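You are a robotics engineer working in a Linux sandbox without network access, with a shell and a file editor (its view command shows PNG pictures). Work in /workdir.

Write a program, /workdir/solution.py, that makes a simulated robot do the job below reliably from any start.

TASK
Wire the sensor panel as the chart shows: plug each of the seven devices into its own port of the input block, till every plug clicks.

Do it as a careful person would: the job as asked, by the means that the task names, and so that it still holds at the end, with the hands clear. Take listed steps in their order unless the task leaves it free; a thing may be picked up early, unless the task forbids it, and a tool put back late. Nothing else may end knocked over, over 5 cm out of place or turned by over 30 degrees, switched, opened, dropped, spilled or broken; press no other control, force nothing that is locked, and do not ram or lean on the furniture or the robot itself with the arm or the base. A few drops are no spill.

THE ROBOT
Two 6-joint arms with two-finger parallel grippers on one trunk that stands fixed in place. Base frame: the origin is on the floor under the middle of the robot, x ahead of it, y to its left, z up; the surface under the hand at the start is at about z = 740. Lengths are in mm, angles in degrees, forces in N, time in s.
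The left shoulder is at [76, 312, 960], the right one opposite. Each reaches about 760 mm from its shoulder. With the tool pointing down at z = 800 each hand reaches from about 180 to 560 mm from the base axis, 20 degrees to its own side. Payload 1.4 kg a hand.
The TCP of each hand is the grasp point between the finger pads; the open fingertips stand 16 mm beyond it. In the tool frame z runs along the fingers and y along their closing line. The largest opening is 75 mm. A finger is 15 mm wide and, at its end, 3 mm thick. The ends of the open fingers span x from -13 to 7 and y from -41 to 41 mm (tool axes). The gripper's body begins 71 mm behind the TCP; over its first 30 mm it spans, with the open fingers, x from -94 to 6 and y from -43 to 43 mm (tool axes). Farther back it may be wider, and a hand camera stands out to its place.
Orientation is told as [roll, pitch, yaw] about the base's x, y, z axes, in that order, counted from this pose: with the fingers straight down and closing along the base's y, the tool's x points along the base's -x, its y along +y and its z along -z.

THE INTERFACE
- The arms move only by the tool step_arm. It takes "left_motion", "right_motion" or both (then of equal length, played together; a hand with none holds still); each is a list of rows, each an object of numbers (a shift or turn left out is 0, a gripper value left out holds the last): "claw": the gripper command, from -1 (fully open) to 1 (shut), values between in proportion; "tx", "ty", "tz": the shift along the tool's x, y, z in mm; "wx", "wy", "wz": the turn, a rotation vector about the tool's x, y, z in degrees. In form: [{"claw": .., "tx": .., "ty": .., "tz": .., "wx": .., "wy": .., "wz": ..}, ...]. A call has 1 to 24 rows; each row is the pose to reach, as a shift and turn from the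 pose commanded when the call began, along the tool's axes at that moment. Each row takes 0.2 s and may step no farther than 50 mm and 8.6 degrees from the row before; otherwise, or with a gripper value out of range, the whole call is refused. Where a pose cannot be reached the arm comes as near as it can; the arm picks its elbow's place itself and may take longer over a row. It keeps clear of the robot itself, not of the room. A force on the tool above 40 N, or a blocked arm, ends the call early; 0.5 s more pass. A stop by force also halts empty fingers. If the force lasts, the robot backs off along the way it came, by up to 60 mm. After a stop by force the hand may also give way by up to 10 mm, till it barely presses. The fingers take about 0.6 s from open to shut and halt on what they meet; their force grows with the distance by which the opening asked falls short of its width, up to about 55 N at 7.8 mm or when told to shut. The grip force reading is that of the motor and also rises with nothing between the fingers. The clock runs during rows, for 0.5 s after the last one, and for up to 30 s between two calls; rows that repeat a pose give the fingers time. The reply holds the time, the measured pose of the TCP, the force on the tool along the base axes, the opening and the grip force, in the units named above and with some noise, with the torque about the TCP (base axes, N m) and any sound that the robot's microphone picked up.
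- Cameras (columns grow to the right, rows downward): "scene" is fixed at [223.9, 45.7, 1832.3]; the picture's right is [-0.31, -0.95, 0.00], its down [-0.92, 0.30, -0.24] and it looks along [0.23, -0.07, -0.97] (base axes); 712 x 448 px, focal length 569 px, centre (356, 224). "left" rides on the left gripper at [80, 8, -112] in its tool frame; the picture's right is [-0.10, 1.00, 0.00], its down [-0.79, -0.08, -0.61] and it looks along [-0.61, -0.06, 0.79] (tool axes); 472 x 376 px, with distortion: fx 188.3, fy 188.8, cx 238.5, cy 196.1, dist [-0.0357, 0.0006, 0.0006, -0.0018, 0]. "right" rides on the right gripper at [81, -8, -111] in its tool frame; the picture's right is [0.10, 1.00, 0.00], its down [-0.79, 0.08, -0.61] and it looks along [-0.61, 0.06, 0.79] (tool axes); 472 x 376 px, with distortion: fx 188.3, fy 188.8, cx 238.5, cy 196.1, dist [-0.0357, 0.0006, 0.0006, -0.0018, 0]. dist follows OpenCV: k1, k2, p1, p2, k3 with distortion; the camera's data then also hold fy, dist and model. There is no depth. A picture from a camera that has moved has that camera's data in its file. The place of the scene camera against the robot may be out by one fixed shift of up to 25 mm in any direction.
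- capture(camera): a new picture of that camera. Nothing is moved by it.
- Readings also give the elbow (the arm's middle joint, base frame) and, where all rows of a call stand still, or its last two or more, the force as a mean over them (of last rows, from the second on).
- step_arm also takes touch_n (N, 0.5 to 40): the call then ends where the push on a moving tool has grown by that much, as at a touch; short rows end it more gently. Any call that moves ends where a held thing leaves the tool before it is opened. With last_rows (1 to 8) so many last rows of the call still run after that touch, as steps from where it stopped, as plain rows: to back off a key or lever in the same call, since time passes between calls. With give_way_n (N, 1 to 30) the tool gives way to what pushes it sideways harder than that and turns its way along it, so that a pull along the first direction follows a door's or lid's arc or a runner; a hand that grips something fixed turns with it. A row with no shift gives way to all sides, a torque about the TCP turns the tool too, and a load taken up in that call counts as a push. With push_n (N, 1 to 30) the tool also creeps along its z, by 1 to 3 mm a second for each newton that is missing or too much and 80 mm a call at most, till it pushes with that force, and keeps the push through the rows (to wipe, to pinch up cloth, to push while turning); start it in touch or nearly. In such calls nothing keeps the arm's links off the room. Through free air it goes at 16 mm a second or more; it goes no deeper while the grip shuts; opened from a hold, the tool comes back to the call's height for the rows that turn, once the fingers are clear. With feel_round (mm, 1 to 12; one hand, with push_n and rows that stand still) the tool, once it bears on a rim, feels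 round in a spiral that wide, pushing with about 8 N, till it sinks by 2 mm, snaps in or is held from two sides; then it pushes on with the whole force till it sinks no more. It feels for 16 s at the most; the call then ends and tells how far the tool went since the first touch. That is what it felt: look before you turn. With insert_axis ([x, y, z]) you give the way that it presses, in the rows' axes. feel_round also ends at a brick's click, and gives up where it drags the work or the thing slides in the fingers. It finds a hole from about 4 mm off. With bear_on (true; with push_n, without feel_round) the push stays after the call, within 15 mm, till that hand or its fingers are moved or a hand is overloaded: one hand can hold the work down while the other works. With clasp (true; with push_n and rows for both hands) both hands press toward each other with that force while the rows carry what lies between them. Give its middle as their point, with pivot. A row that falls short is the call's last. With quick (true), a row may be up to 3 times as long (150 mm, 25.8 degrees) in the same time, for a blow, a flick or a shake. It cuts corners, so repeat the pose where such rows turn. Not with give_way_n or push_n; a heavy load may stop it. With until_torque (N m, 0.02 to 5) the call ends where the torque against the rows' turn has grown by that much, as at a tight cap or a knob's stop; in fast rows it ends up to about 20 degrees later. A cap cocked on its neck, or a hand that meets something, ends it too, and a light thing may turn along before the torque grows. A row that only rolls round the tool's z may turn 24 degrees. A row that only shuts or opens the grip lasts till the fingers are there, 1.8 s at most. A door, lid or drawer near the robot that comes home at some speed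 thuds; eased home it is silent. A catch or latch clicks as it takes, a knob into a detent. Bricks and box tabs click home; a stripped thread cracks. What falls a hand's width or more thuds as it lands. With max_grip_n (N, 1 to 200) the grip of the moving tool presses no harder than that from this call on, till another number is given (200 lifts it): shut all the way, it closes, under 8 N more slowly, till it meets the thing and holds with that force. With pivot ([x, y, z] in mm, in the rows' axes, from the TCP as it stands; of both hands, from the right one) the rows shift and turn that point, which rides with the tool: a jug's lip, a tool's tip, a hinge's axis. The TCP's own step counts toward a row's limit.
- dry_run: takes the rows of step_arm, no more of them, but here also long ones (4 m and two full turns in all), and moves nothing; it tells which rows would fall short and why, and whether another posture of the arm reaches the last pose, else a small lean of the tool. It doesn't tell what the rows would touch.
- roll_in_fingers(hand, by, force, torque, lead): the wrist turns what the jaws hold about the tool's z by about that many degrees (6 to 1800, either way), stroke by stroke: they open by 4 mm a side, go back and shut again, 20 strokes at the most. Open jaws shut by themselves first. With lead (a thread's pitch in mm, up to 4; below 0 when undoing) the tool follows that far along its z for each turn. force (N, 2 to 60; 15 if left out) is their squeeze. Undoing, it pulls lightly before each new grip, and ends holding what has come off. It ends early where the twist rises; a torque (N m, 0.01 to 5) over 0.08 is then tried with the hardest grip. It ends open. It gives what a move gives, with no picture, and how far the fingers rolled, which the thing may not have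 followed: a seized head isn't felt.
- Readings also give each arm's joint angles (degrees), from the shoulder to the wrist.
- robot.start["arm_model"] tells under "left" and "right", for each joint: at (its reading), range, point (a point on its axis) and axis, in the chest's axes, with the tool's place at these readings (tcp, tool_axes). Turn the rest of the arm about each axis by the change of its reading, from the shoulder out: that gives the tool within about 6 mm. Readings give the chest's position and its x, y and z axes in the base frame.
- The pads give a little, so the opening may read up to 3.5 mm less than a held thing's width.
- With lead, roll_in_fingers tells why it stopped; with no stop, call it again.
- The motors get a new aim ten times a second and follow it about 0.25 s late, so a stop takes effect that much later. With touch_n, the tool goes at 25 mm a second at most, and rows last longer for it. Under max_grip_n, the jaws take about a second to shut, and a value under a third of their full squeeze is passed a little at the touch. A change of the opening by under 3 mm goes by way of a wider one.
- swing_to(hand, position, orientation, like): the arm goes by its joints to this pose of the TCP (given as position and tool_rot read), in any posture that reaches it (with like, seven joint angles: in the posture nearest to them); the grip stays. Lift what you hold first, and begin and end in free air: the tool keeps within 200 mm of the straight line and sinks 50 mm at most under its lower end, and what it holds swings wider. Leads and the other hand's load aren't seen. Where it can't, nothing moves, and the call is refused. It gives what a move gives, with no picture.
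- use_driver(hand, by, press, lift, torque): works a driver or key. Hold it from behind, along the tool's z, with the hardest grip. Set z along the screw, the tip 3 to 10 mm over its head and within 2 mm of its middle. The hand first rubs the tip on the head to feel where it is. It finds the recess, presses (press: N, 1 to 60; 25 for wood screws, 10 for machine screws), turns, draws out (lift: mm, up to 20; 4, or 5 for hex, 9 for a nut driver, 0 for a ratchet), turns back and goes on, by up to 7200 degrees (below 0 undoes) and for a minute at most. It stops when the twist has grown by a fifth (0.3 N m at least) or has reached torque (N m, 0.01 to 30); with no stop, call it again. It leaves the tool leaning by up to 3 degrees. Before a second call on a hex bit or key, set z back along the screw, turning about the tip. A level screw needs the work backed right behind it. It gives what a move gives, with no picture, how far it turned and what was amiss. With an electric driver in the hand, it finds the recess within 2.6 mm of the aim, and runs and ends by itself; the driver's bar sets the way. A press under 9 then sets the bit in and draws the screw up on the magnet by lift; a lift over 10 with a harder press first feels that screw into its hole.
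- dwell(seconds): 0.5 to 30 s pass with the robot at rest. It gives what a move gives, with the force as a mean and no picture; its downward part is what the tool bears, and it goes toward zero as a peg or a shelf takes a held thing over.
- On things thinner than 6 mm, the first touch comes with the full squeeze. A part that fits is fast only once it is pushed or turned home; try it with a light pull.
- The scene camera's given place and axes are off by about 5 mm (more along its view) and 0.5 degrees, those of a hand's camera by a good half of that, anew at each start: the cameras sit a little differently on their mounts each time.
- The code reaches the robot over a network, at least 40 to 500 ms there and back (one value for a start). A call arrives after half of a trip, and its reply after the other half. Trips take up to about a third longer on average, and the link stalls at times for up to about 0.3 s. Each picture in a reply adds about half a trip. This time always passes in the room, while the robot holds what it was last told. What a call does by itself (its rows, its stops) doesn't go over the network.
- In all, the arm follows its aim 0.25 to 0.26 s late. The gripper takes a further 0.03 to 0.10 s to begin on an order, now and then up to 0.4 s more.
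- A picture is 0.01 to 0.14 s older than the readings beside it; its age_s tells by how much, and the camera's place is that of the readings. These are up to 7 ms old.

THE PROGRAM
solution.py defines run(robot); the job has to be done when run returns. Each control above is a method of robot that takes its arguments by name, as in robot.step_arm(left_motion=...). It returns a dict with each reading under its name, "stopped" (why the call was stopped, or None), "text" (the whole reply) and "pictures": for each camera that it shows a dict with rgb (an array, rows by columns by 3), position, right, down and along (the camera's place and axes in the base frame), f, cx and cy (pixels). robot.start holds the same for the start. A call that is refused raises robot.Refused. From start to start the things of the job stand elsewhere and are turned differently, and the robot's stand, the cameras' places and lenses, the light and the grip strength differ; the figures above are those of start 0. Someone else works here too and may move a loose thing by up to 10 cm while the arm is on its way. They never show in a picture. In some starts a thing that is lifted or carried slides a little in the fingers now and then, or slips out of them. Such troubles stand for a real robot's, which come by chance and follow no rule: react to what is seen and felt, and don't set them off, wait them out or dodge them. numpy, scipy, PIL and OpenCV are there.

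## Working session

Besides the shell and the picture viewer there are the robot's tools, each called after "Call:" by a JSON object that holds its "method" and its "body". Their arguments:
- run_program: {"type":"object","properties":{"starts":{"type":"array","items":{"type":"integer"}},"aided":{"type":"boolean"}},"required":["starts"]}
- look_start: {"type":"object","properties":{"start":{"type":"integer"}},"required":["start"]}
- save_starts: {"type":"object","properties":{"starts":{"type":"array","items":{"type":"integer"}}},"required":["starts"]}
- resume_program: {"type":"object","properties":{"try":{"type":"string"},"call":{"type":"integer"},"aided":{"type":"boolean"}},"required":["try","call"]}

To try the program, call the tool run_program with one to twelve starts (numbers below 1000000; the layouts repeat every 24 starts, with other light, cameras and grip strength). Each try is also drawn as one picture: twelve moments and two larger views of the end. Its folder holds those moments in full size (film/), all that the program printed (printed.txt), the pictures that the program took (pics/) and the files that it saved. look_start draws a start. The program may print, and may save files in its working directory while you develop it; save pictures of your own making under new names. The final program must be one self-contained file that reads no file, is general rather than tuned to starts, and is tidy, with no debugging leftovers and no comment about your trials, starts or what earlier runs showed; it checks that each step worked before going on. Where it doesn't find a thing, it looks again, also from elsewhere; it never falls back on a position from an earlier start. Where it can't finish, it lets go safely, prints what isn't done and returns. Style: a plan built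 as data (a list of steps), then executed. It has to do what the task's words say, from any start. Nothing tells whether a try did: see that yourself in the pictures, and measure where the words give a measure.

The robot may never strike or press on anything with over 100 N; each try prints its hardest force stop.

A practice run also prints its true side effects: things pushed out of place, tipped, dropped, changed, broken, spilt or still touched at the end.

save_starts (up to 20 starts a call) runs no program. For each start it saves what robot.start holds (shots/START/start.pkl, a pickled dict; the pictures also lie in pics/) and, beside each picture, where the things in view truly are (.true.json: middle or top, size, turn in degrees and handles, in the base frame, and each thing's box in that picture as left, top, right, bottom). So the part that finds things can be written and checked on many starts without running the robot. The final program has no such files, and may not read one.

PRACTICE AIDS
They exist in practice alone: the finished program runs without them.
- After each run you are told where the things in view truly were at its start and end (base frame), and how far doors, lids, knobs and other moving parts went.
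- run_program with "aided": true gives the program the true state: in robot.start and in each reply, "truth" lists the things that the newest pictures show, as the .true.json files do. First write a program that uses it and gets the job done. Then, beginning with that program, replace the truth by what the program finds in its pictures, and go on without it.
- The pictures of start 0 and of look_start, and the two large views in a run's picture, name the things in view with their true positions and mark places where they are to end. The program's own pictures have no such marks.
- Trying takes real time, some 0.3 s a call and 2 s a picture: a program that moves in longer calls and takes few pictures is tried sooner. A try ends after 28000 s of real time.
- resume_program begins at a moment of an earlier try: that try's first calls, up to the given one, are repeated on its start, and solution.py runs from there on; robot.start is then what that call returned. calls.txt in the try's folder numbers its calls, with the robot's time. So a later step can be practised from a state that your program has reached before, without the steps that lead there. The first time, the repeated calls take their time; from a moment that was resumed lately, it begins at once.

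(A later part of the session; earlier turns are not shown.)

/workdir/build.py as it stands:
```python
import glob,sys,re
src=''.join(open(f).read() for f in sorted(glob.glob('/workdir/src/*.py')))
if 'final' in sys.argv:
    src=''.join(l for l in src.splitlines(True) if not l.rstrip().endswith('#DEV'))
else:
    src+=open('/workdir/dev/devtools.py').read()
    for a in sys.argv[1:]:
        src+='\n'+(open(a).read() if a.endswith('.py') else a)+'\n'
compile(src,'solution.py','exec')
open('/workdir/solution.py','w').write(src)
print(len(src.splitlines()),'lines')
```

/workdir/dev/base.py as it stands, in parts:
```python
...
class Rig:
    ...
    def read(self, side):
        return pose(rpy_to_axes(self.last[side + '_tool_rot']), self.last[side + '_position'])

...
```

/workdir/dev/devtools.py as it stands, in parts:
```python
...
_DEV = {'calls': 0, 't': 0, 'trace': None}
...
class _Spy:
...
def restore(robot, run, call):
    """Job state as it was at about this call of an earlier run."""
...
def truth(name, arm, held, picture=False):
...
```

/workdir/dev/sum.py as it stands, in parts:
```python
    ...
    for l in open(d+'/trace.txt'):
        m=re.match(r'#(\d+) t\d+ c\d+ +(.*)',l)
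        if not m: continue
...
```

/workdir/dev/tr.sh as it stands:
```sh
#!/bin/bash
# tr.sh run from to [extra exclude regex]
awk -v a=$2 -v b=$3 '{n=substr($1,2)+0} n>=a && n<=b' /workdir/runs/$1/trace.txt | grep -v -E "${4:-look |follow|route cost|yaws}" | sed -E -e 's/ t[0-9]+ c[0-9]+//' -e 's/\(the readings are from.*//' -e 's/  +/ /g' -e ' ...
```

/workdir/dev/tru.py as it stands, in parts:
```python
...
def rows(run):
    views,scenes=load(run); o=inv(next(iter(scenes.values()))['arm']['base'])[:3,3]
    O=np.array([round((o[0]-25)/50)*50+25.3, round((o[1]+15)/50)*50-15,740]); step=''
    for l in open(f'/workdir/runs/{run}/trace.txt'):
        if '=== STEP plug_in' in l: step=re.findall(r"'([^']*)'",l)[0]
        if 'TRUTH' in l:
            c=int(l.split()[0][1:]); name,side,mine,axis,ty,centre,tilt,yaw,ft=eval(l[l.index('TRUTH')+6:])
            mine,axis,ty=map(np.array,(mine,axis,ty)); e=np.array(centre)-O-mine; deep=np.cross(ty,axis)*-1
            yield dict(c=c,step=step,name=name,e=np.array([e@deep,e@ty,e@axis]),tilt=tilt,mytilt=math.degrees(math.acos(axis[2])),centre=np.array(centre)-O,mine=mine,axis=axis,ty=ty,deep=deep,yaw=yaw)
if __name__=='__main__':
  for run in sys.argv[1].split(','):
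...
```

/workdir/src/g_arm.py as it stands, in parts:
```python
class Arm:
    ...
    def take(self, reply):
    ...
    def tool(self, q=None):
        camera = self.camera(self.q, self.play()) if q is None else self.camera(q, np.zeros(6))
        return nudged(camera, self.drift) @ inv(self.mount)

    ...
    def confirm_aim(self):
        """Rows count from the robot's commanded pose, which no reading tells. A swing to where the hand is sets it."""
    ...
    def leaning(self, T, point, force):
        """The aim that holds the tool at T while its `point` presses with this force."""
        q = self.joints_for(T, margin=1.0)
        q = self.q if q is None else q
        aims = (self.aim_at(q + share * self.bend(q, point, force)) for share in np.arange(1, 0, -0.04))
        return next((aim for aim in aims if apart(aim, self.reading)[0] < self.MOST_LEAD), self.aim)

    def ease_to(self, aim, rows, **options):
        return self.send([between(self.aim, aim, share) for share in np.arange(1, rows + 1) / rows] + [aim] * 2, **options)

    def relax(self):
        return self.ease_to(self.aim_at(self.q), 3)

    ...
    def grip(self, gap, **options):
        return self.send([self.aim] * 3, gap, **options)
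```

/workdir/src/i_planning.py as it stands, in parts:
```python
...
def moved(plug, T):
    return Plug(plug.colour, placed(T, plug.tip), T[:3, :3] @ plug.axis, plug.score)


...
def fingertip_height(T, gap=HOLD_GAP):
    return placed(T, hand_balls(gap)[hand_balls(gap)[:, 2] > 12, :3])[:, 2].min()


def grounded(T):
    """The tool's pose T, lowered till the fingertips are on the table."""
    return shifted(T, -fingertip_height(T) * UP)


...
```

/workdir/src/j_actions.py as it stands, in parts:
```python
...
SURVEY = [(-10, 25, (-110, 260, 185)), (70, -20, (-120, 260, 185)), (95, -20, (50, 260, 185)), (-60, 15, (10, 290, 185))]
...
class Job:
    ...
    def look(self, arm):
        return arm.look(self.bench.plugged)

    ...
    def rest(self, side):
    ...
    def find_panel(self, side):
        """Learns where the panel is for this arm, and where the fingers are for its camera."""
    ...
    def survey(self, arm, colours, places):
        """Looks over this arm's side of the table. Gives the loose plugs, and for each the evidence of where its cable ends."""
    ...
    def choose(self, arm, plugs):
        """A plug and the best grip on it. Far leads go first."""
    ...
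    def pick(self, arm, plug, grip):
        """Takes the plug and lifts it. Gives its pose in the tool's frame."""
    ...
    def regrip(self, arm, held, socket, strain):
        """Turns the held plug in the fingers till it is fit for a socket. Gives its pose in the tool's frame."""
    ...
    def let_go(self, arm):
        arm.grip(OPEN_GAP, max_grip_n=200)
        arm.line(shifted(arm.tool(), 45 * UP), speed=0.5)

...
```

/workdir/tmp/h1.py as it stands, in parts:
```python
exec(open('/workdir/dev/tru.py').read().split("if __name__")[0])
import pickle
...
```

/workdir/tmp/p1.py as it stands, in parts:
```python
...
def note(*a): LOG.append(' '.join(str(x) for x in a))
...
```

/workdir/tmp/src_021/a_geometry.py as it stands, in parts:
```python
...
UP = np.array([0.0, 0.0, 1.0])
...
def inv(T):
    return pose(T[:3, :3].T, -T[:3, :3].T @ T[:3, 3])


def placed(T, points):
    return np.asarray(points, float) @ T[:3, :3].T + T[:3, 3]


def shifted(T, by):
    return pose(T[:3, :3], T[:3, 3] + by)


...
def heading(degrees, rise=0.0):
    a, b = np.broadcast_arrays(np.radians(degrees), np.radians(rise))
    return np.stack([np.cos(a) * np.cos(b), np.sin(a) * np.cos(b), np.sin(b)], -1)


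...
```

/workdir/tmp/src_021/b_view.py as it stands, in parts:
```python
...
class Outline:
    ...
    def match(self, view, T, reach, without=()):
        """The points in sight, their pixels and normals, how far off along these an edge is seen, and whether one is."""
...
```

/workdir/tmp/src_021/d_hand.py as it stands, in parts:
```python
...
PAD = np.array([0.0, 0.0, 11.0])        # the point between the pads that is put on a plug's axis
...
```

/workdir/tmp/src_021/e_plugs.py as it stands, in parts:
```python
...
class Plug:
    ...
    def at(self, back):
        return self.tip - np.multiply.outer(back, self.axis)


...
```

```bash
cd /workdir; cat > dev/t3.py <<'E'
# t3.py RUN from to : trace with the truth lines put as errors
exec(open('/workdir/dev/tru.py').read().split("if __name__")[0])
run,a,b=sys.argv[1],int(sys.argv[2]),int(sys.argv[3]); ex=sys.argv[4] if len(sys.argv)>4 else 'look |follow|route cost|yaws|WATCH|survey|ties|choices|refit|settle|hang for|call step'
R=iter(rows(run)); line=''
for l in open(f'/workdir/runs/{run}/trace.txt'):
    m=re.match(r'#(\d+) t\d+ c\d+ +(.*)',l)
    if not m: continue
    c,t=int(m.group(1)),m.group(2)
    if t.startswith('TRUTH'):
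        r=next(R); t=f"<{r['name']} e {r['e'][0]:.1f},{r['e'][1]:.1f},{r['e'][2]:.1f} t{r['tilt']:.0f} m{r['mytilt']:.0f}>" if np.abs(r['e']).max()<30 else '<>'
        if a<=c<=b: line+=' '+t
        continue
    if a<=c<=b and not re.search(ex,t):
        if line: print(line)
        line=f'#{c} '+re.sub(r'  +',' ',t).replace('[ ','[')[:170]
print(line)
E
python3 dev/t3.py 023_start4 28 126
```

```text
#30 chosen [59. 0. -10. 32.]
#36 sunk to -0.0
#37 at grip, tool off [1.1 0.5 1.4]
#37 held back 33.6 deep -2.9 side 0.4 lean 59 score 0.64 <lying e -0.0,-1.8,1.6 t91 m90> <light e -1.2,-1.5,2.8 t91 m90>
#44 flat: fingertips -0.1 off [3.9 0.1 0. ] lean 60.9 gap 14.5 <flat e 4.3,-2.3,0.3 t92 m87>
#46 hold gap 14.5 slide 2.6 score 0.42 tip [32.7 0. 26.9] <hold e 4.7,0.9,0.9 t92 m87>
#54 hold gap 14.5 slide -1.3 score 0.25 tip [31.5 0. 26.3] <hold e 3.7,-0.6,-0.0 t0 m180>
#56 before yaw -35.0 target [0. 0.] drift [0. 0.] tip [-0.6 0.1 3.1] <before e 4.7,0.5,-0.5 t1 m180>
#58 touched tip [0.7 1.4 -0.5]
#60 lowered tip [1.8 0.8 0.1] axis [0.01 0. -1. ] <lowered e 4.0,-0.5,0.5 t1 m180>
#65 before yaw -35.0 target [-1. 0.] drift [1.7 0.5] tip [-2.9 -0.1 4.1] <before e 2.6,-0.0,1.5 t1 m180>
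#67 touched tip [-3.5 0.4 -2.1]
#69 lowered tip [-4.6 0.4 -1.9] axis [-0. 0. -1.] <lowered e 4.2,-0.5,0.5 t1 m180>
#70 pressed 18.0 0 F [-0.3, 0.7, 13.5] tip [-1. 0.6 -11.4] True <pressed e 0.4,0.4,-2.9 t3 m180>
#73 pulled, rise 1.3
#76 === STEP plug_in ['NET', 'NETWORK']
#87 chosen [86. 0. 0. 32. 34.]
#92 sunk to 2.5
#93 sunk to 0.5
#94 at grip, tool off [0.21 0.23 0.27]
#94 held back 34.0 deep -1.7 side -0.2 lean 78 score 0.69 <lying e -2.2,-0.1,0.9 t83 m97>
#97 hold gap 14.5 slide 0.0 score 0.43 tip [32.9 0. 19.9] <hold e -0.8,-0.7,0.5 t82 m98>
#97 place [148. 311. 8.] 50 3.9
#99 hold gap 14.5 slide -0.2 score 0.38 tip [32.7 0. 19.8] <hold e -0.4,-0.3,-1.6 t107 m73>
#99 regrip from lean 78 <carried e -0.4,-0.3,-1.6 t107 m73> <light e -0.5,-1.9,0.9 t108 m72>
#107 flat: fingertips 0.3 off [1.1 -0.8 0.5] lean 62.7 gap 14.3 <flat e 1.3,-2.2,0.0 t103 m87>
#109 hold gap 14.3 slide -1.1 score 0.29 tip [30.1 0. 24.2] <hold e 1.8,-0.9,0.3 t103 m87>
#113 hold gap 13.9 slide -0.8 score 0.23 tip [29.4 0. 23.8] <hold e 0.2,-1.3,2.5 t12 m180>
#115 before yaw -25.0 target [0. 0.] drift [0. 0.] tip [-1.1 -0. 5.1] <before e 1.3,-1.1,1.5 t11 m180>
#117 touched tip [2.5 1.5 0.4]
#119 lowered tip [2. -0.2 0.6] axis [0.01 0. -1. ] <lowered e 0.7,-0.9,2.0 t10 m180>
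#126 before yaw -25.0 target [-1. 0.] drift [2.2 -0.1] tip [-3.8 2.1 2.4]
#126 CALL LIMIT
```

```bash
cd /workdir && python3 dev/t3.py 023_start5 28 126;  python3 dev/t3.py 023_start1 28 126
```

```text
#33 chosen [86. 15. 0. 32. 34.]
#39 sunk to 1.4
#40 sunk to 0.5
#41 at grip, tool off [1.5 -0.7 0.7]
#41 held back 32.8 deep -1.8 side 2.0 lean 86 score 0.56 <lying e 0.8,-1.2,-0.1 t91 m90>
#44 hold gap 13.6 slide 0.4 score 0.41 tip [33. 0. 15.3] <hold e 2.2,-0.7,-0.0 t91 m90>
#44 place [82. 295. 8.] -75 1.9
#46 hold gap 13.6 slide 0.1 score 0.34 tip [33.2 0. 15.3] <hold e 3.1,0.2,1.1 t116 m65>
#46 regrip from lean 86 <carried e 3.1,0.2,1.1 t116 m65> <light e 6.4,-0.3,2.6 t97 m64>
#54 flat: fingertips 6.1 off [1.4 -3.8 6.1] lean 61.8 gap 14.3 <flat e 8.0,1.1,2.6 t93 m87>
#54 SETBACK NETWORK the hand stands on something
#54 place [82. 295. 8.] -75 4.4
#68 chosen [59. 8. -10. 32.]
#74 sunk to 0.5
#75 at grip, tool off [-1.7 0.4 1.5]
#75 held back 34.6 deep -3.2 side -1.6 lean 59 score 0.69 <lying e -0.0,-2.9,0.5 t91 m91> <light e -0.9,-0.7,2.5 t92 m91>
#82 flat: fingertips -2.2 off [3.1 0.2 -2.1] lean 63.0 gap 14.4 <flat e -0.1,-0.4,2.0 t94 m87>
#84 hold gap 14.4 slide 1.0 score 0.45 tip [32.2 0. 26.3] <hold e 1.2,0.8,-0.2 t94 m87>
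#93 hold gap 14.4 slide -0.6 score 0.28 tip [31.7 0. 26. ] <hold e 1.4,-0.5,-0.4 t2 m180>
#96 before yaw -55.0 target [0. 0.] drift [0. 0.] tip [-0.2 0.5 5.7] <before e 1.2,1.1,0.1 t1 m180>
#98 touched tip [2.7 4. 3.9]
#100 lowered tip [3.9 3.8 3.3] axis [0.02 0.02 -1. ] <lowered e 1.0,-0.7,-1.3 t1 m180>
#107 before yaw -55.0 target [0. 0.] drift [2.9 2.3] tip [-3.3 -1.6 4.4] <before e 1.9,-0.2,-0.2 t2 m180>
#109 touched tip [-1.7 0.1 3.2]
#111 lowered tip [-1. 0.6 1.9] axis [0.01 0.01 -1. ] <lowered e 1.1,-0.5,-0.7 t1 m180>
#118 before yaw -55.0 target [1.5 0. ] drift [2.5 2.2] tip [-2.5 -1.4 4.8] <before e 2.5,-0.3,-0.8 t2 m180>
#120 touched tip [2. -2.2 3.3]
#122 lowered tip [2.9 -0.9 2.3] axis [0.02 0.01 -1. ] <lowered e 1.1,-0.5,-1.3 t1 m180>
#126 CALL LIMIT
#33 chosen [86. 15. 0. 24. 34.]
#35 line unreachable
#36 line unreachable
#36 line unreachable
#36 line unreachable
#36 sunk to 43.7
#36 line unreachable
#36 sunk to 43.7
#37 at grip, tool off [-2. -4. 43.8]
#37 held back 21.3 deep -41.4 side 11.1 lean 101 score 0.56 <lying e 1.5,11.5,-1.2 t89 m75>
#37 SETBACK NETWORK a finger stands on something
#49 chosen [100. 15. -20. 32. 34.]
#54 sunk to 0.5
#55 at grip, tool off [0.2 -1.7 0.4]
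#55 held back 33.4 deep -2.6 side 2.2 lean 100 score 0.48 <lying e 2.2,-0.9,-3.6 t89 m82>
#58 hold gap 14.1 slide -0.7 score 0.38 tip [32.6 0. 8.1] <hold e 2.6,0.0,-1.9 t88 m82>
#58 place [82. 295. 8.] -75 1.8
#60 hold gap 14.1 slide 0.2 score 0.28 tip [32.8 0. 8. ] <hold e 2.4,0.0,-2.1 t119 m51>
#60 regrip from lean 100 <carried e 2.4,0.0,-2.1 t119 m51> <light e 1.7,-1.4,0.2 t119 m50>
#68 flat: fingertips 3.1 off [4.4 -0.5 3.1] lean 62.1 gap 14.4 <flat e 4.3,-0.4,1.3 t100 m87>
#70 hold gap 14.4 slide -0.8 score 0.29 tip [29.4 -0. 24.2] <hold e 3.0,-0.0,1.1 t100 m88>
#78 hold gap 14.4 slide -0.6 score 0.21 tip [28.9 -0. 23.9] <hold e 2.5,-0.7,1.2 t9 m180>
#83 before yaw -35.0 target [0. 0.] drift [0. 0.] tip [-2.1 1.2 2.7] <before e 4.7,-0.5,1.1 t8 m180>
#85 touched tip [-0.35 -0.48 -0.83]
#87 lowered tip [-0.6 0.3 -1.7] axis [0. -0.01 -1. ] <lowered e 4.0,-0.5,0.7 t8 m180>
#93 before yaw -35.0 target [2. 0.] drift [1. -0.6] tip [0.8 0.7 4. ] <before e 3.4,-0.1,0.4 t8 m180>
#95 touched tip [2.2 0.8 0.6]
#97 lowered tip [1.9 1.4 0.6] axis [0.01 0. -1. ] <lowered e 4.2,0.3,0.0 t8 m180>
#102 before yaw -35.0 target [-3. 0.] drift [1.1 0.4] tip [-5.4 0.4 2. ] <before e 4.1,-1.2,1.4 t9 m180>
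#104 touched tip [-3.1 0.2 -0.2]
#106 lowered tip [-3. 0.2 -0.4] axis [0.01 0. -1. ] <lowered e 4.3,-0.5,0.0 t8 m180>
#112 before yaw -35.0 target [2. -1.] drift [2. -0.] tip [-0.1 -1.5 5.2] <before e 4.1,0.8,0.6 t8 m180>
#114 touched tip [0.8 1.9 0.2]
#116 lowered tip [0.3 1.2 -0. ] axis [0.01 0.01 -1. ] <lowered e 4.0,-0.5,0.4 t7 m180>
#122 before yaw -35.0 target [4. -0.5] drift [0.9 1.9] tip [2.3 -1.7 4.7] <before e 3.6,-0.2,0.1 t8 m180>
#124 touched tip [4.5 -1.6 0.6]
#126 lowered tip [3.7 -1.1 0.5] axis [0.01 0. -1. ] <lowered e 4.6,-0.5,-0.0 t7 m180>
#126 CALL LIMIT
```

```bash
cd /workdir && dev/tr.sh 023_start4 36 46 "follow|route|yaws|TRUTH|WATCH"; dev/tr.sh 023_start4 99 109 "follow|route|yaws|TRUTH|WATCH"; grep -n "" runs/023_start4/calls.txt | sed -n '38,46p' | cut -c1-260; grep -l max_grip runs/*/solution.py; grep -n "max_grip" dev/*.py | cut -c1-220 | head
```

```text
#36 sunk to -0.0
#37 look left share 0.71 surprise [0.57 -0.36 0.52 -0.08 -0.1 0.04]
#37 at grip, tool off [1.1 0.5 1.4]
#37 held back 33.6 deep -2.9 side 0.4 lean 59 score 0.64
#38 call step_arm left F [-0.7, 0.1, 2.4] gap 15.2 {'max_grip_n': 5.0} []
#42 look left share 0.57 surprise [-0.8 -1.6 1.7 -0.4 0.2 0. ]
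#43 call step_arm left F [-2.8, -0.9, 12.0] gap 14.2 {'max_grip_n': 200} []
#44 flat: fingertips -0.1 off [3.9 0.1 0. ] lean 60.9 gap 14.5
#46 look left share 0.71 surprise [0.28 -0.03 0.49 -0.09 -0.06 -0.03]
#46 hold gap 14.5 slide 2.6 score 0.42 tip [32.7 0. 26.9]
#99 look left share 0.00 surprise [0. 0. 0. 0. 0. 0.]
#99 hold gap 14.5 slide -0.2 score 0.38 tip [32.7 0. 19.8]
#99 regrip from lean 78
#101 call step_arm left F [-5.9, 2.9, 2.0] gap 14.9 {'max_grip_n': 5.0} []
#105 look left share 0.00 surprise [0. 0. 0. 0. 0. 0.]
#106 call step_arm left F [-1.0, -0.4, 13.5] gap 14.3 {'max_grip_n': 200} []
#107 flat: fingertips 0.3 off [1.1 -0.8 0.5] lean 62.7 gap 14.3
#109 look left share 0.00 surprise [0. 0. 0. 0. 0. 0.]
#109 hold gap 14.3 slide -1.1 score 0.29 tip [30.1 0. 24.2]
38:38 83.3 s step_arm
39:39 83.5 s capture
40:40 84.6 s step_arm
41:41 86.8 s step_arm
42:42 87.0 s capture
43:43 88.4 s step_arm
44:44 90.0 s step_arm
45:45 91.3 s step_arm
46:46 91.4 s capture
runs/020_start6/solution.py
runs/020_start7/solution.py
runs/020_start8/solution.py
runs/023_start1/solution.py
runs/023_start4/solution.py
runs/023_start5/solution.py
dev/x4.py:49:            r = arm.grip(0, max_grip_n=force)
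dev/x4.py:59:        arm.grip(0, max_grip_n=200)
```

```bash
cd /workdir && sed -n 30,75p dev/x4.py; grep -h -i "grasp\|force\b" runs/020_start6/trace.txt | head -20 | cut -c1-160; cat > dev/x6.py <<'E'
def _x(robot):
    job = restore(robot, '023_start4', 100); arm = job.arms['left']; arm.confirm_aim = lambda: None
    arm.aim_is_sure = True
    held = Plug('green', np.array([32.7, 0, 19.8]), heading(90, 0)[[1, 0, 2]] * 0 + np.array([math.sin(math.radians(78)), 0, math.cos(math.radians(78))]))
    goal = grounded(arm.tool())
    def report(name):
        r = robot.capture(camera='left')
        note(name, 'gap', r['left_finger_gap'], 'grasp', r['left_grasp_force'], 'F', r['left_ft_force'], 'tips', round(fingertip_height(arm.tool()), 1), 'xy', (arm.tool()[:2, 3] - goal[:2, 3]))
        truth(name, arm, held)
    report('start')
    arm.grip(0, max_grip_n=GRIP)
    report('light')
    for f in (4, 8, 12, 16, 20, 26):
        arm.ease_to(arm.leaning(shifted(goal, -2 * UP), PAD, -f * UP), 4)
        report(f'press{f}')
    arm.grip(0, max_grip_n=200); report('full')
    arm.relax(); report('relaxed')
    arm.line(shifted(arm.tool(), 30 * UP), speed=0.5); report('lifted')
def run(robot): _x(_Spy(robot))
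E
python3 build.py dev/x6.py GRIP=1
```

```text
        arm.look()
        mine = math.degrees(math.acos(-moved(held, arm.tool()).axis[2]))
        tilt, _ = true_tilt()
        back = (held.tip - PAD) @ held.axis
        lean = math.degrees(math.atan2(held.axis[0], held.axis[2])) + tilt - mine
        axis = np.array([math.sin(math.radians(lean)), 0, math.cos(math.radians(lean))])
        held = Plug(held.colour, PAD + back * axis, axis)
        held = job.check_hold(arm, held)
        note('X trial', theta, force, 'lean', round(lean), 'back', round(back))
        if lean + theta > 68: theta = 68 - lean
        goal = upright(held, yaw, mouth - 2.5 * heading(yaw), theta)
        arm.line(shifted(goal, 6 * UP), speed=0.3)
        job.look(arm)
        job.settle(arm, shifted(goal, 6 * UP), held.tip, [1.8, 1.0, 4])
        arm.clicked = False
        arm.line(shifted(goal, -12 * UP), speed=0.08, free=False)
        job.look(arm)
        note('X lowered', round(theta), tip(), true_tilt())
        if force < 200:
            r = arm.grip(0, max_grip_n=force)
            note('X grip', r['left_grasp_force'], arm.gap)
        start = placed(arm.tool(), held.tip)
        home = pose(goal[:3, :3], start + (back - 5) * UP - goal[:3, :3] @ PAD)
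        for push in (10, 18, 27):
            r = arm.ease_through([arm.leaning(home, PAD, -push * UP)], 6)
            job.look(arm)
            note('X pushed', push, arm.clicked, 'pad', rot(UP, -yaw) @ (placed(arm.tool(), PAD) - mouth), true_tilt(), 'F', r['left_ft_force'], r['left_grasp_force'], arm.gap)
            if arm.clicked: break
        arm.relax()
        arm.grip(0, max_grip_n=200)
        job.look(arm)
        here = arm.tool()
        for pull in (8, 16, 24, 32):
            r = arm.ease_through([arm.leaning(here, PAD, pull * UP)], 5)
            rise = arm.tool()[2, 3] - here[2, 3]
            if rise > 10: break
        note('X pulled', pull, round(rise), arm.gap, r['text'][-100:] if 'sound' in r['text'] else '')
        arm.relax()
        if rise <= 10 or arm.gap < 10: return
1815 lines
```

Call:
{"method": "resume_program", "body": {"try": "023_start4", "call": 100, "aided": true}}

```text
start 4: the program crashed; ended at 183 s after 1 calls; force stops 0; side effects: sp lead network is still touched; picture: runs/024_start4/film.png
truly, at the start (base frame, mm): green lead middle [522.0, 220.0, 743.0]; green plug middle [575.0, 139.0, 748.0], turned 23.0 degrees; green plug middle [535.0, 124.0, 748.0], turned 23.0 degrees; yellow lead middle [450.0, 239.0, 743.0]; yellow plug middle [477.0, 147.0, 748.0], turned 6.0 degrees; yellow plug middle [435.0, 144.0, 748.0], turned 6.0 degrees; yellow lead middle [360.0, 206.0, 743.0]; yellow plug middle [380.0, 111.0, 748.0], turned 1.0 degrees; yellow plug middle [338.0, 112.0, 748.0], turned 1.0 degrees; yellow lead middle [253.0, 223.0, 743.0]; yellow plug middle [271.0, 128.0, 748.0], turned 0.0 degrees; yellow plug middle [229.0, 129.0, 748.0], turned 0.0 degrees; black lead middle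 [575.0, -422.0, 743.0]; black plug middle [550.0, -329.0, 748.0], turned 30.0 degrees; black plug middle [513.0, -348.0, 748.0], turned 30.0 degrees; yellow lead middle [441.0, -457.0, 743.0]
truly, at the end (base frame, mm): green lead middle [537.0, 86.0, 774.0]; green plug middle [496.0, 13.0, 792.0], turned 177.0 degrees; green plug middle [593.0, 221.0, 760.0], turned -29.0 degrees; yellow lead middle [440.0, 192.0, 743.0]; yellow plug middle [489.0, 108.0, 748.0], turned 20.0 degrees; yellow plug middle [449.0, 96.0, 748.0], turned 19.0 degrees; yellow lead middle [362.0, 191.0, 743.0]; yellow plug middle [378.0, 97.0, 748.0], turned 0.0 degrees; yellow plug middle [337.0, 97.0, 748.0], turned 0.0 degrees; yellow lead middle [253.0, 223.0, 743.0]; yellow plug middle [271.0, 128.0, 748.0], turned 0.0 degrees; yellow plug middle [229.0, 129.0, 748.0], turned 0.0 degrees; black lead middle [575.0, -422.0, 743.0]; black plug middle [550.0, -329.0, 748.0], turned 30.0 degrees; black plug middle [513.0, -348.0, 748.0], turned 30.0 degrees; yellow lead middle [441.0, -457.0, 743.0]
Traceback (most recent call last):
  File "solution.py", line 1812, in run
    def run(robot): _x(_Spy(robot))
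                    ~~^^^^^^^^^^^^^
  File "solution.py", line 1803, in _x
    report('start')
    ~~~~~~^^^^^^^^^
  File "solution.py", line 1801, in report
    note(name, 'gap', r['left_finger_gap'], 'grasp', r['left_grasp_force'], 'F', r['left_ft_force'], 'tips', round(fingertip_height(arm.tool()), 1), 'xy', (arm.tool()[:2, 3] - goal[:2, 3]))
                      ~^^^^^^^^^^^^^^^^^^^
KeyError: 'left_finger_gap'
```

```bash
cd /workdir && python3 - <<'E'
s=open('dev/x6.py').read()
s=s.replace("; arm.confirm_aim = lambda: None\n    arm.aim_is_sure = True","; arm.confirm_aim()").replace("        r = robot.capture(camera='left')\n","        r = robot.dwell(seconds=0.5); arm.take(r); robot.capture(camera='left')\n")
open('dev/x6.py','w').write(s)
E
python3 build.py dev/x6.py GRIP=1; cat > dev/xr.sh <<'E'
#!/bin/bash
grep -v "call step\|follow\|look " /workdir/runs/$1/trace.txt | sed -E -e 's/ t[0-9]+ c[0-9]+//' -e 's/TRUTH.*\], \[([^]]*)\], ([0-9.-]+), ([0-9.-]+), .*/   true \1 tilt \2/' | awk '/true/{printf "%s\n",$0; next}{printf "%s ",$0}' | sed -E 's/#[0-9]+ +true/ true/' | cut -c1-220
E
chmod +x dev/xr.sh
```

```text
1814 lines
```

Call:
{"method": "resume_program", "body": {"try": "023_start4", "call": 100, "aided": true}}

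```text
start 4: the program ran to its end; ended at 218 s after 33 calls; force stops 0; side effects: sp lead network is still touched; picture: runs/025_start4/film.png
truly, at the start (base frame, mm): green lead middle [522.0, 220.0, 743.0]; green plug middle [575.0, 139.0, 748.0], turned 23.0 degrees; green plug middle [535.0, 124.0, 748.0], turned 23.0 degrees; yellow lead middle [450.0, 239.0, 743.0]; yellow plug middle [477.0, 147.0, 748.0], turned 6.0 degrees; yellow plug middle [435.0, 144.0, 748.0], turned 6.0 degrees; yellow lead middle [360.0, 206.0, 743.0]; yellow plug middle [380.0, 111.0, 748.0], turned 1.0 degrees; yellow plug middle [338.0, 112.0, 748.0], turned 1.0 degrees; yellow lead middle [253.0, 223.0, 743.0]; yellow plug middle [271.0, 128.0, 748.0], turned 0.0 degrees; yellow plug middle [229.0, 129.0, 748.0], turned 0.0 degrees; black lead middle [575.0, -422.0, 743.0]; black plug middle [550.0, -329.0, 748.0], turned 30.0 degrees; black plug middle [513.0, -348.0, 748.0], turned 30.0 degrees; yellow lead middle [441.0, -457.0, 743.0]
truly, at the end (base frame, mm): green lead middle [540.0, 84.0, 786.0]; green plug middle [496.0, 13.0, 792.0], turned 177.0 degrees; green plug middle [592.0, 218.0, 793.0], turned -31.0 degrees; yellow lead middle [440.0, 192.0, 743.0]; yellow plug middle [489.0, 108.0, 748.0], turned 20.0 degrees; yellow plug middle [449.0, 96.0, 748.0], turned 19.0 degrees; yellow lead middle [362.0, 191.0, 743.0]; yellow plug middle [378.0, 97.0, 748.0], turned 0.0 degrees; yellow plug middle [337.0, 97.0, 748.0], turned 0.0 degrees; yellow lead middle [253.0, 223.0, 743.0]; yellow plug middle [271.0, 128.0, 748.0], turned 0.0 degrees; yellow plug middle [229.0, 129.0, 748.0], turned 0.0 degrees; black lead middle [575.0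, -422.0, 743.0]; black plug middle [550.0, -329.0, 748.0], turned 30.0 degrees; black plug middle [513.0, -348.0, 748.0], turned 30.0 degrees; yellow lead middle [441.0, -457.0, 743.0]
```

```bash
cd /workdir && dev/xr.sh 025_start4
```

```text
#101   call swing_to left F [0.2, 0.1, 0.2] gap 2.3 {'hand': 'left'} [] #102   call dwell right F [-0.7, 1.4, -0.6] gap 74.9 {'seconds': 0.5} [] #103 start gap 2.3 grasp 53.9 F [-0.8, -0.1, -0.5] tips 8.0 xy [0. 0.]  tru
#105   call dwell right F [-0.5, 1.1, -1.2] gap 74.9 {'seconds': 0.5} [] #106 light gap 4.2 grasp 5.1 F [-1.0, 0.7, 0.1] tips 7.9 xy [0.1  0.32]  true 592.0, 222.0, 760.0 tilt 85
#108   call dwell right F [0.0, 0.6, -0.7] gap 74.9 {'seconds': 0.5} [] #109 press4 gap 4.2 grasp 5.6 F [-1.5, -0.2, 5.7] tips 2.5 xy [-1.6 -2.3]  true 591.0, 218.0, 754.0 tilt 84
#111   call dwell right F [-0.6, 0.8, -0.1] gap 74.9 {'seconds': 0.5} [] #112 press8 gap 4.2 grasp 5.9 F [-0.9, -0.8, 10.3] tips 0.9 xy [-2.2 -2.8]  true 591.0, 218.0, 754.0 tilt 84
#114   call dwell right F [-0.7, 0.4, -0.3] gap 74.9 {'seconds': 0.5} [] #115 press12 gap 4.2 grasp 5.6 F [-0.5, -1.1, 14.1] tips 0.2 xy [-2.3 -2.9]  true 591.0, 218.0, 754.0 tilt 84
#117   call dwell right F [0.2, 0.5, 0.4] gap 74.9 {'seconds': 0.5} [] #118 press16 gap 4.2 grasp 5.8 F [-2.8, 0.6, 17.5] tips -0.7 xy [-2.9 -3.9]  true 591.0, 218.0, 754.0 tilt 84
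#120   call dwell right F [-0.9, 1.0, -0.3] gap 74.9 {'seconds': 0.5} [] #121 press20 gap 4.2 grasp 5.3 F [-1.9, 1.4, 21.4] tips -1.7 xy [-3.3 -4. ]  true 591.0, 218.0, 755.0 tilt 84
#123   call dwell right F [-1.6, 0.5, -0.2] gap 74.9 {'seconds': 0.5} [] #124 press26 gap 4.2 grasp 5.7 F [-1.3, -0.6, 22.8] tips -1.9 xy [-3.2 -3.3]  true 591.0, 218.0, 755.0 tilt 84
#126   call dwell right F [0.1, 0.7, -0.2] gap 74.9 {'seconds': 0.5} [] #127 full gap 2.6 grasp 54.0 F [-2.9, -0.2, 23.1] tips -1.9 xy [-3.7 -3. ]  true 591.0, 218.0, 755.0 tilt 85
#129   call dwell right F [-0.8, -0.2, 0.1] gap 74.9 {'seconds': 0.5} [] #130 relaxed gap 2.4 grasp 54.6 F [1.9, -1.9, -0.4] tips 3.7 xy [-1.4 -1.4]  true 591.0, 218.0, 755.0 tilt 85
#132   call dwell right F [-0.7, 1.5, -0.1] gap 74.9 {'seconds': 0.5} [] #133 lifted gap 2.4 grasp 53.9 F [2.1, -1.4, -3.1] tips 40.5 xy [ 0.9 -2.6]  true 592.0, 218.0, 793.0 tilt 88
```

```bash
cd /workdir && cat > dev/x6.py <<'E'
def _x(robot):
    global ALWAYS_REGRIP
    job = Job(robot); job.rest('left'); job.rest('right'); job.find_panel('left'); arm = job.arms['left']
    def series(arm, goal, held, mode, g):
        def report(name):
            job.look(arm)
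            mine = moved(held, arm.tool()); near = placed(inv(arm.base), mine.at(26.5))
            t = min([t for t in _DEV['last']['truth'] if t['name'].endswith('plug')], key=lambda t: np.linalg.norm(near - t['centre']))
            note('X', name, 'gap', arm.gap, 'tips', round(fingertip_height(arm.tool()), 1), 'tilt', t['tilt'], 'z', t['centre'][2])
        note('X ====', mode, g)
        report('start')
        if mode == 'reclose': arm.grip(17.5); report('cage')
        r = arm.grip(0, max_grip_n=g); note('X grasp', r['left_grasp_force'])
        report('light')
        arm.line(shifted(goal, -2 * UP), speed=0.2, free=False)
        for f in (4, 8, 13, 20):
            arm.ease_to(arm.leaning(shifted(goal, -2 * UP), PAD, -f * UP), 4)
            report(f'press{f}')
        arm.grip(0, max_grip_n=200); arm.relax(); report('relaxed')
        return held
    for mode, g in (('lower', 1), ('direct', 1), ('reclose', 1), ('lower', 3), ('direct', 3)):
        ALWAYS_REGRIP = mode != 'direct'
        job.press_flat = lambda arm, goal, held: series(arm, goal, held, mode, g)
        job.check_hold = lambda arm, held: held
        try:
            plugs, links = job.survey(arm, ['yellow'], SURVEY)
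            plug, grip = job.choose(arm, plugs)
            held = job.pick(arm, plug, grip)
            if grip.then == 'regrip': job.regrip(arm, held, None, None)
            arm.line(shifted(arm.tool(), -27 * UP), speed=0.3, free=False)
        except Setback as s: note('X setback', s)
        job.let_go(arm)
def run(robot): _x(_Spy(robot))
E
python3 build.py dev/x6.py
```

```text
1827 lines
```

Call:
{"method": "run_program", "body": {"starts": [7,9,8], "aided": true}}

```text
start 7: the program ran to its end; ended at 383 s after 205 calls; force stops 0; side effects: none; picture: runs/026_start7/film.png
truly, at the start (base frame, mm): green lead middle [586.0, 391.0, 743.0]; green plug middle [627.0, 304.0, 748.0], turned 17.0 degrees; green plug middle [587.0, 293.0, 748.0], turned 13.0 degrees; yellow lead middle [518.0, 362.0, 743.0]; yellow plug middle [539.0, 267.0, 748.0], turned 3.0 degrees; yellow plug middle [497.0, 268.0, 748.0], turned 1.0 degrees; yellow lead middle [416.0, 406.0, 743.0]; yellow plug middle [433.0, 311.0, 748.0], turned 0.0 degrees; yellow plug middle [391.0, 313.0, 748.0], turned 0.0 degrees; yellow lead middle [293.0, 322.0, 743.0]; yellow plug middle [323.0, 230.0, 748.0], turned 7.0 degrees; yellow plug middle [281.0, 226.0, 748.0], turned 7.0 degrees; black lead middle [559.0, -253.0, 743.0]; black plug middle [628.0, -185.0, 748.0], turned -31.0 degrees; black plug middle [592.0, -163.0, 748.0], turned -31.0 degrees; yellow lead middle [491.0, -334.0, 743.0]
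truly, at the end (base frame, mm): green lead middle [599.0, 362.0, 743.0]; green plug middle [633.0, 274.0, 748.0], turned 9.0 degrees; green plug middle [599.0, 266.0, 748.0], turned 14.0 degrees; yellow lead middle [506.0, 329.0, 744.0]; yellow plug middle [498.0, 418.0, 750.0], turned 180.0 degrees; yellow plug middle [474.0, 415.0, 748.0], turned -160.0 degrees; yellow lead middle [402.0, 338.0, 743.0]; yellow plug middle [441.0, 247.0, 748.0], turned 13.0 degrees; yellow plug middle [404.0, 246.0, 748.0], turned 18.0 degrees; yellow lead middle [289.0, 305.0, 743.0]; yellow plug middle [331.0, 222.0, 748.0], turned 11.0 degrees; yellow plug middle [285.0, 204.0, 748.0], turned 9.0 degrees; black lead middle [559.0, -253.0, 743.0]; black plug middle [628.0, -185.0, 748.0], turned -31.0 degrees; black plug middle [592.0, -163.0, 748.0], turned -31.0 degrees; yellow lead middle [491.0, -334.0, 743.0]

start 9: the program ran to its end; ended at 375 s after 213 calls; force stops 0; side effects: none; picture: runs/026_start9/film.png
truly, at the start (base frame, mm): green lead middle [595.0, 346.0, 743.0]; green plug middle [611.0, 251.0, 748.0], turned -1.0 degrees; green plug middle [570.0, 254.0, 748.0], turned -1.0 degrees; yellow lead middle [507.0, 307.0, 743.0]; yellow plug middle [516.0, 211.0, 748.0], turned -5.0 degrees; yellow plug middle [474.0, 216.0, 748.0], turned -5.0 degrees; yellow lead middle [348.0, 233.0, 743.0]; yellow plug middle [343.0, 148.0, 748.0], turned 5.0 degrees; yellow plug middle [301.0, 146.0, 748.0], turned 5.0 degrees; yellow lead middle [337.0, 379.0, 743.0]; yellow plug middle [339.0, 283.0, 748.0], turned -9.0 degrees; yellow plug middle [298.0, 291.0, 748.0], turned -9.0 degrees; black lead middle [555.0, -333.0, 744.0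]; black plug middle [618.0, -261.0, 748.0], turned -28.0 degrees; black plug middle [582.0, -240.0, 748.0], turned -25.0 degrees; yellow lead middle [493.0, -357.0, 745.0]
truly, at the end (base frame, mm): green lead middle [614.0, 277.0, 743.0]; green plug middle [610.0, 180.0, 748.0], turned -11.0 degrees; green plug middle [588.0, 188.0, 748.0], turned -4.0 degrees; yellow lead middle [487.0, 318.0, 743.0]; yellow plug middle [575.0, 263.0, 749.0], turned 66.0 degrees; yellow plug middle [484.0, 210.0, 748.0], turned 12.0 degrees; yellow lead middle [348.0, 233.0, 743.0]; yellow plug middle [343.0, 148.0, 748.0], turned 5.0 degrees; yellow plug middle [301.0, 146.0, 748.0], turned 5.0 degrees; yellow lead middle [337.0, 379.0, 743.0]; yellow plug middle [339.0, 283.0, 748.0], turned -9.0 degrees; yellow plug middle [298.0, 291.0, 748.0], turned -9.0 degrees; black lead middle [555.0, -333.0, 744.0]; black plug middle [618.0, -261.0, 748.0], turned -28.0 degrees; black plug middle [582.0, -240.0, 748.0], turned -25.0 degrees; yellow lead middle [493.0, -357.0, 745.0]

start 8: the program ran to its end; ended at 362 s after 205 calls; force stops 0; side effects: none; picture: runs/026_start8/film.png
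truly, at the start (base frame, mm): green lead middle [623.0, 395.0, 743.0]; green plug middle [638.0, 300.0, 748.0], turned -1.0 degrees; green plug middle [596.0, 303.0, 748.0], turned -1.0 degrees; yellow lead middle [545.0, 370.0, 743.0]; yellow plug middle [541.0, 274.0, 748.0], turned -13.0 degrees; yellow plug middle [500.0, 284.0, 748.0], turned -13.0 degrees; yellow lead middle [306.0, 270.0, 743.0]; yellow plug middle [353.0, 185.0, 748.0], turned 18.0 degrees; yellow plug middle [313.0, 173.0, 748.0], turned 18.0 degrees; yellow lead middle [292.0, 384.0, 743.0]; yellow plug middle [348.0, 304.0, 748.0], turned 24.0 degrees; yellow plug middle [309.0, 289.0, 748.0], turned 21.0 degrees; black lead middle [689.0, -315.0, 743.0]; black plug middle [668.0, -221.0, 748.0], turned 27.0 degrees; black plug middle [630.0, -238.0, 748.0], turned 27.0 degrees; yellow lead middle [491.0, -307.0, 743.0]
truly, at the end (base frame, mm): green lead middle [610.0, 358.0, 743.0]; green plug middle [641.0, 270.0, 748.0], turned 6.0 degrees; green plug middle [600.0, 260.0, 748.0], turned 7.0 degrees; yellow lead middle [492.0, 374.0, 744.0]; yellow plug middle [576.0, 325.0, 748.0], turned 47.0 degrees; yellow plug middle [520.0, 272.0, 748.0], turned 26.0 degrees; yellow lead middle [306.0, 270.0, 743.0]; yellow plug middle [353.0, 185.0, 748.0], turned 18.0 degrees; yellow plug middle [313.0, 173.0, 748.0], turned 18.0 degrees; yellow lead middle [292.0, 384.0, 743.0]; yellow plug middle [348.0, 304.0, 748.0], turned 24.0 degrees; yellow plug middle [309.0, 289.0, 748.0], turned 21.0 degrees; black lead middle [689.0, -315.0, 743.0]; black plug middle [668.0, -221.0, 748.0], turned 27.0 degrees; black plug middle [630.0, -238.0, 748.0], turned 27.0 degrees; yellow lead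 middle [491.0, -307.0, 743.0]
```

```bash
cd /workdir && for s in 7 9 8; do grep -E " X |chosen" runs/026_start$s/trace.txt | sed -E -e 's/^#[0-9]+ t[0-9]+ c[0-9]+ (X )?//' -e 's/ gap / g/; s/ tips / h/; s/ tilt / t/; s/ z 7/ z/; s/  +/ /g' | tr '\n' '|' | sed 's/chosen/\n/g'; echo; done
```

```text
 [68. 0. 0. 32. 34.]|==== lower 1|start g14.4 h4.0 t98 z50.0|grasp 5.0|light g15.1 h4.5 t98 z50.0|press4 g15.1 h3.6 t98 z50.0|press8 g15.2 h0.9 t94 z48.0|press13 g15.1 h-1.2 t92 z48.0|press20 g15.1 h-3.3 t92 z48.0|relaxed g14.7 h1.9 t92 z48.0|
 [59. 0. 0. 32.]|==== direct 1|start g32.1 h5.2 t91 z48.0|grasp 5.0|light g14.9 h5.1 t91 z48.0|press4 g14.9 h4.7 t92 z48.0|press8 g14.9 h2.4 t92 z48.0|press13 g14.9 h-0.6 t92 z48.0|press20 g14.9 h-3.5 t92 z48.0|relaxed g13.8 h2.6 t92 z48.0|
 [68. 0. 0. 32. 34.]|==== reclose 1|start g14.4 h16.6 t94 z49.0|cage g17.6 h13.6 t98 z54.0|grasp 1.0|light g10.5 h13.5 t91 z48.0|press4 g10.9 h12.3 t92 z48.0|press8 g11.2 h10.3 t92 z48.0|press13 g4.4 h0.9 t96 z49.0|press20 g4.4 h-1.9 t97 z49.0|relaxed g2.6 h6.5 t92 z48.0|
 [86. 0. 0. 32. 34.]|==== lower 3|start g3.2 h6.4 t98 z50.0|grasp 6.0|light g4.2 h6.7 t95 z49.0|press4 g4.2 h3.7 t103 z51.0|press8 g4.4 h2.0 t103 z51.0|press13 g4.4 h0.6 t103 z51.0|press20 g4.4 h-1.8 t104 z51.0|relaxed g3.2 h5.0 t103 z51.0|
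 [59. 0. 0. 32.]|==== direct 3|start g32.2 h2.6 t91 z48.0|grasp 5.6|light g14.7 h2.1 t91 z48.0|press4 g14.7 h1.8 t92 z48.0|press8 g14.7 h1.5 t92 z48.0|press13 g14.7 h1.3 t92 z48.0|press20 g14.7 h4.0 t92 z48.0|relaxed g14.4 h1.9 t92 z48.0|

 [68. 0. 0. 32. 34.]|==== lower 1|start g14.0 h7.7 t99 z56.0|grasp 6.1|light g14.7 h7.6 t99 z56.0|press4 g14.8 h1.7 t99 z50.0|press8 g14.8 h-1.1 t98 z50.0|press13 g14.7 h-1.8 t98 z49.0|press20 g14.7 h-4.4 t98 z49.0|relaxed g14.2 h1.1 t98 z50.0|
 [ 68. 0. -20. 32. 34.]|==== direct 1|start g2.4 h7.9 t88 z49.0|grasp 5.8|light g4.2 h8.9 t87 z49.0|press4 g4.2 h3.5 t98 z50.0|press8 g4.2 h-0.1 t104 z51.0|press13 g4.2 h-1.8 t107 z51.0|press20 g3.9 h-5.2 t109 z52.0|relaxed g2.5 h3.6 t102 z51.0|
 [68. 0. 0. 32. 34.]|==== reclose 1|start g14.3 h8.2 t99 z51.0|cage g17.1 h8.2 t92 z48.0|grasp 0.1|light g0.6 h9.0 t91 z48.0|press4 g0.6 h-0.5 t91 z48.0|press8 g0.6 h-2.5 t91 z48.0|press13 g0.6 h-3.5 t91 z48.0|press20 g0.6 h-7.1 t91 z48.0|relaxed g0.6 h1.0 t91 z48.0|
 [ 68. 0. -20. 32. 34.]|==== lower 3|start g14.2 h9.9 t99 z53.0|grasp 6.8|light g14.8 h9.7 t99 z53.0|press4 g14.8 h6.3 t98 z50.0|press8 g14.8 h3.4 t97 z49.0|press13 g15.3 h-3.6 t92 z48.0|press20 g15.3 h-7.0 t92 z48.0|relaxed g14.1 h-1.2 t92 z48.0|
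 [ 59. -8. -10. 32.]|==== direct 3|start g31.9 h4.7 t91 z48.0|grasp 6.5|light g15.0 h1.9 t92 z48.0|press4 g15.0 h1.9 t93 z48.0|press8 g15.0 h-0.9 t92 z48.0|press13 g15.0 h0.3 t92 z48.0|press20 g14.9 h-6.7 t92 z48.0|relaxed g14.4 h1.0 t92 z48.0|

 [86. 0. 0. 32. 34.]|==== lower 1|start g14.6 h9.3 t118 z58.0|grasp 5.4|light g15.1 h8.3 t112 z56.0|press4 g15.1 h3.0 t100 z50.0|press8 g15.1 h1.4 t98 z49.0|press13 g15.0 h-1.5 t93 z49.0|press20 g15.0 h-4.1 t93 z49.0|relaxed g14.2 h1.1 t93 z49.0|
 [ 59. 0. -10. 32.]|==== direct 1|start g31.9 h4.0 t91 z48.0|grasp 4.9|light g15.0 h4.0 t92 z48.0|press4 g15.1 h4.0 t92 z48.0|press8 g15.1 h1.7 t92 z48.0|press13 g15.0 h-1.9 t92 z48.0|press20 g15.0 h-3.3 t92 z48.0|relaxed g14.5 h1.4 t92 z48.0|
 [76. 15. 0. 32. 34.]|==== reclose 1|start g14.0 h7.6 t108 z54.0|cage g17.4 h6.9 t91 z48.0|grasp 26.6|light g0.0 h7.3 t95 z49.0|press4 g0.0 h5.5 t102 z51.0|press8 g0.0 h4.1 t105 z51.0|press13 g0.0 h0.9 t108 z52.0|press20 g0.0 h-0.8 t109 z52.0|relaxed g0.0 h5.8 t104 z51.0|
 [68. 0. 0. 32. 34.]|==== lower 3|start g14.3 h9.8 t100 z55.0|grasp 6.8|light g14.9 h9.6 t100 z55.0|press4 g14.9 h4.4 t99 z50.0|press8 g14.9 h3.5 t99 z50.0|press13 g14.9 h-2.7 t92 z48.0|press20 g14.9 h-5.5 t92 z48.0|relaxed g14.2 h0.8 t92 z48.0|
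 [59. 0. 0. 32.]|==== direct 3|start g32.2 h3.9 t91 z48.0|grasp 2.5|light g15.6 h4.9 t91 z48.0|press4 g15.6 h3.4 t92 z48.0|press8 g15.6 h-0.3 t92 z48.0|press13 g15.6 h-1.7 t92 z48.0|press20 g15.6 h-1.6 t92 z48.0|relaxed g14.5 h0.7 t92 z48.0|
```

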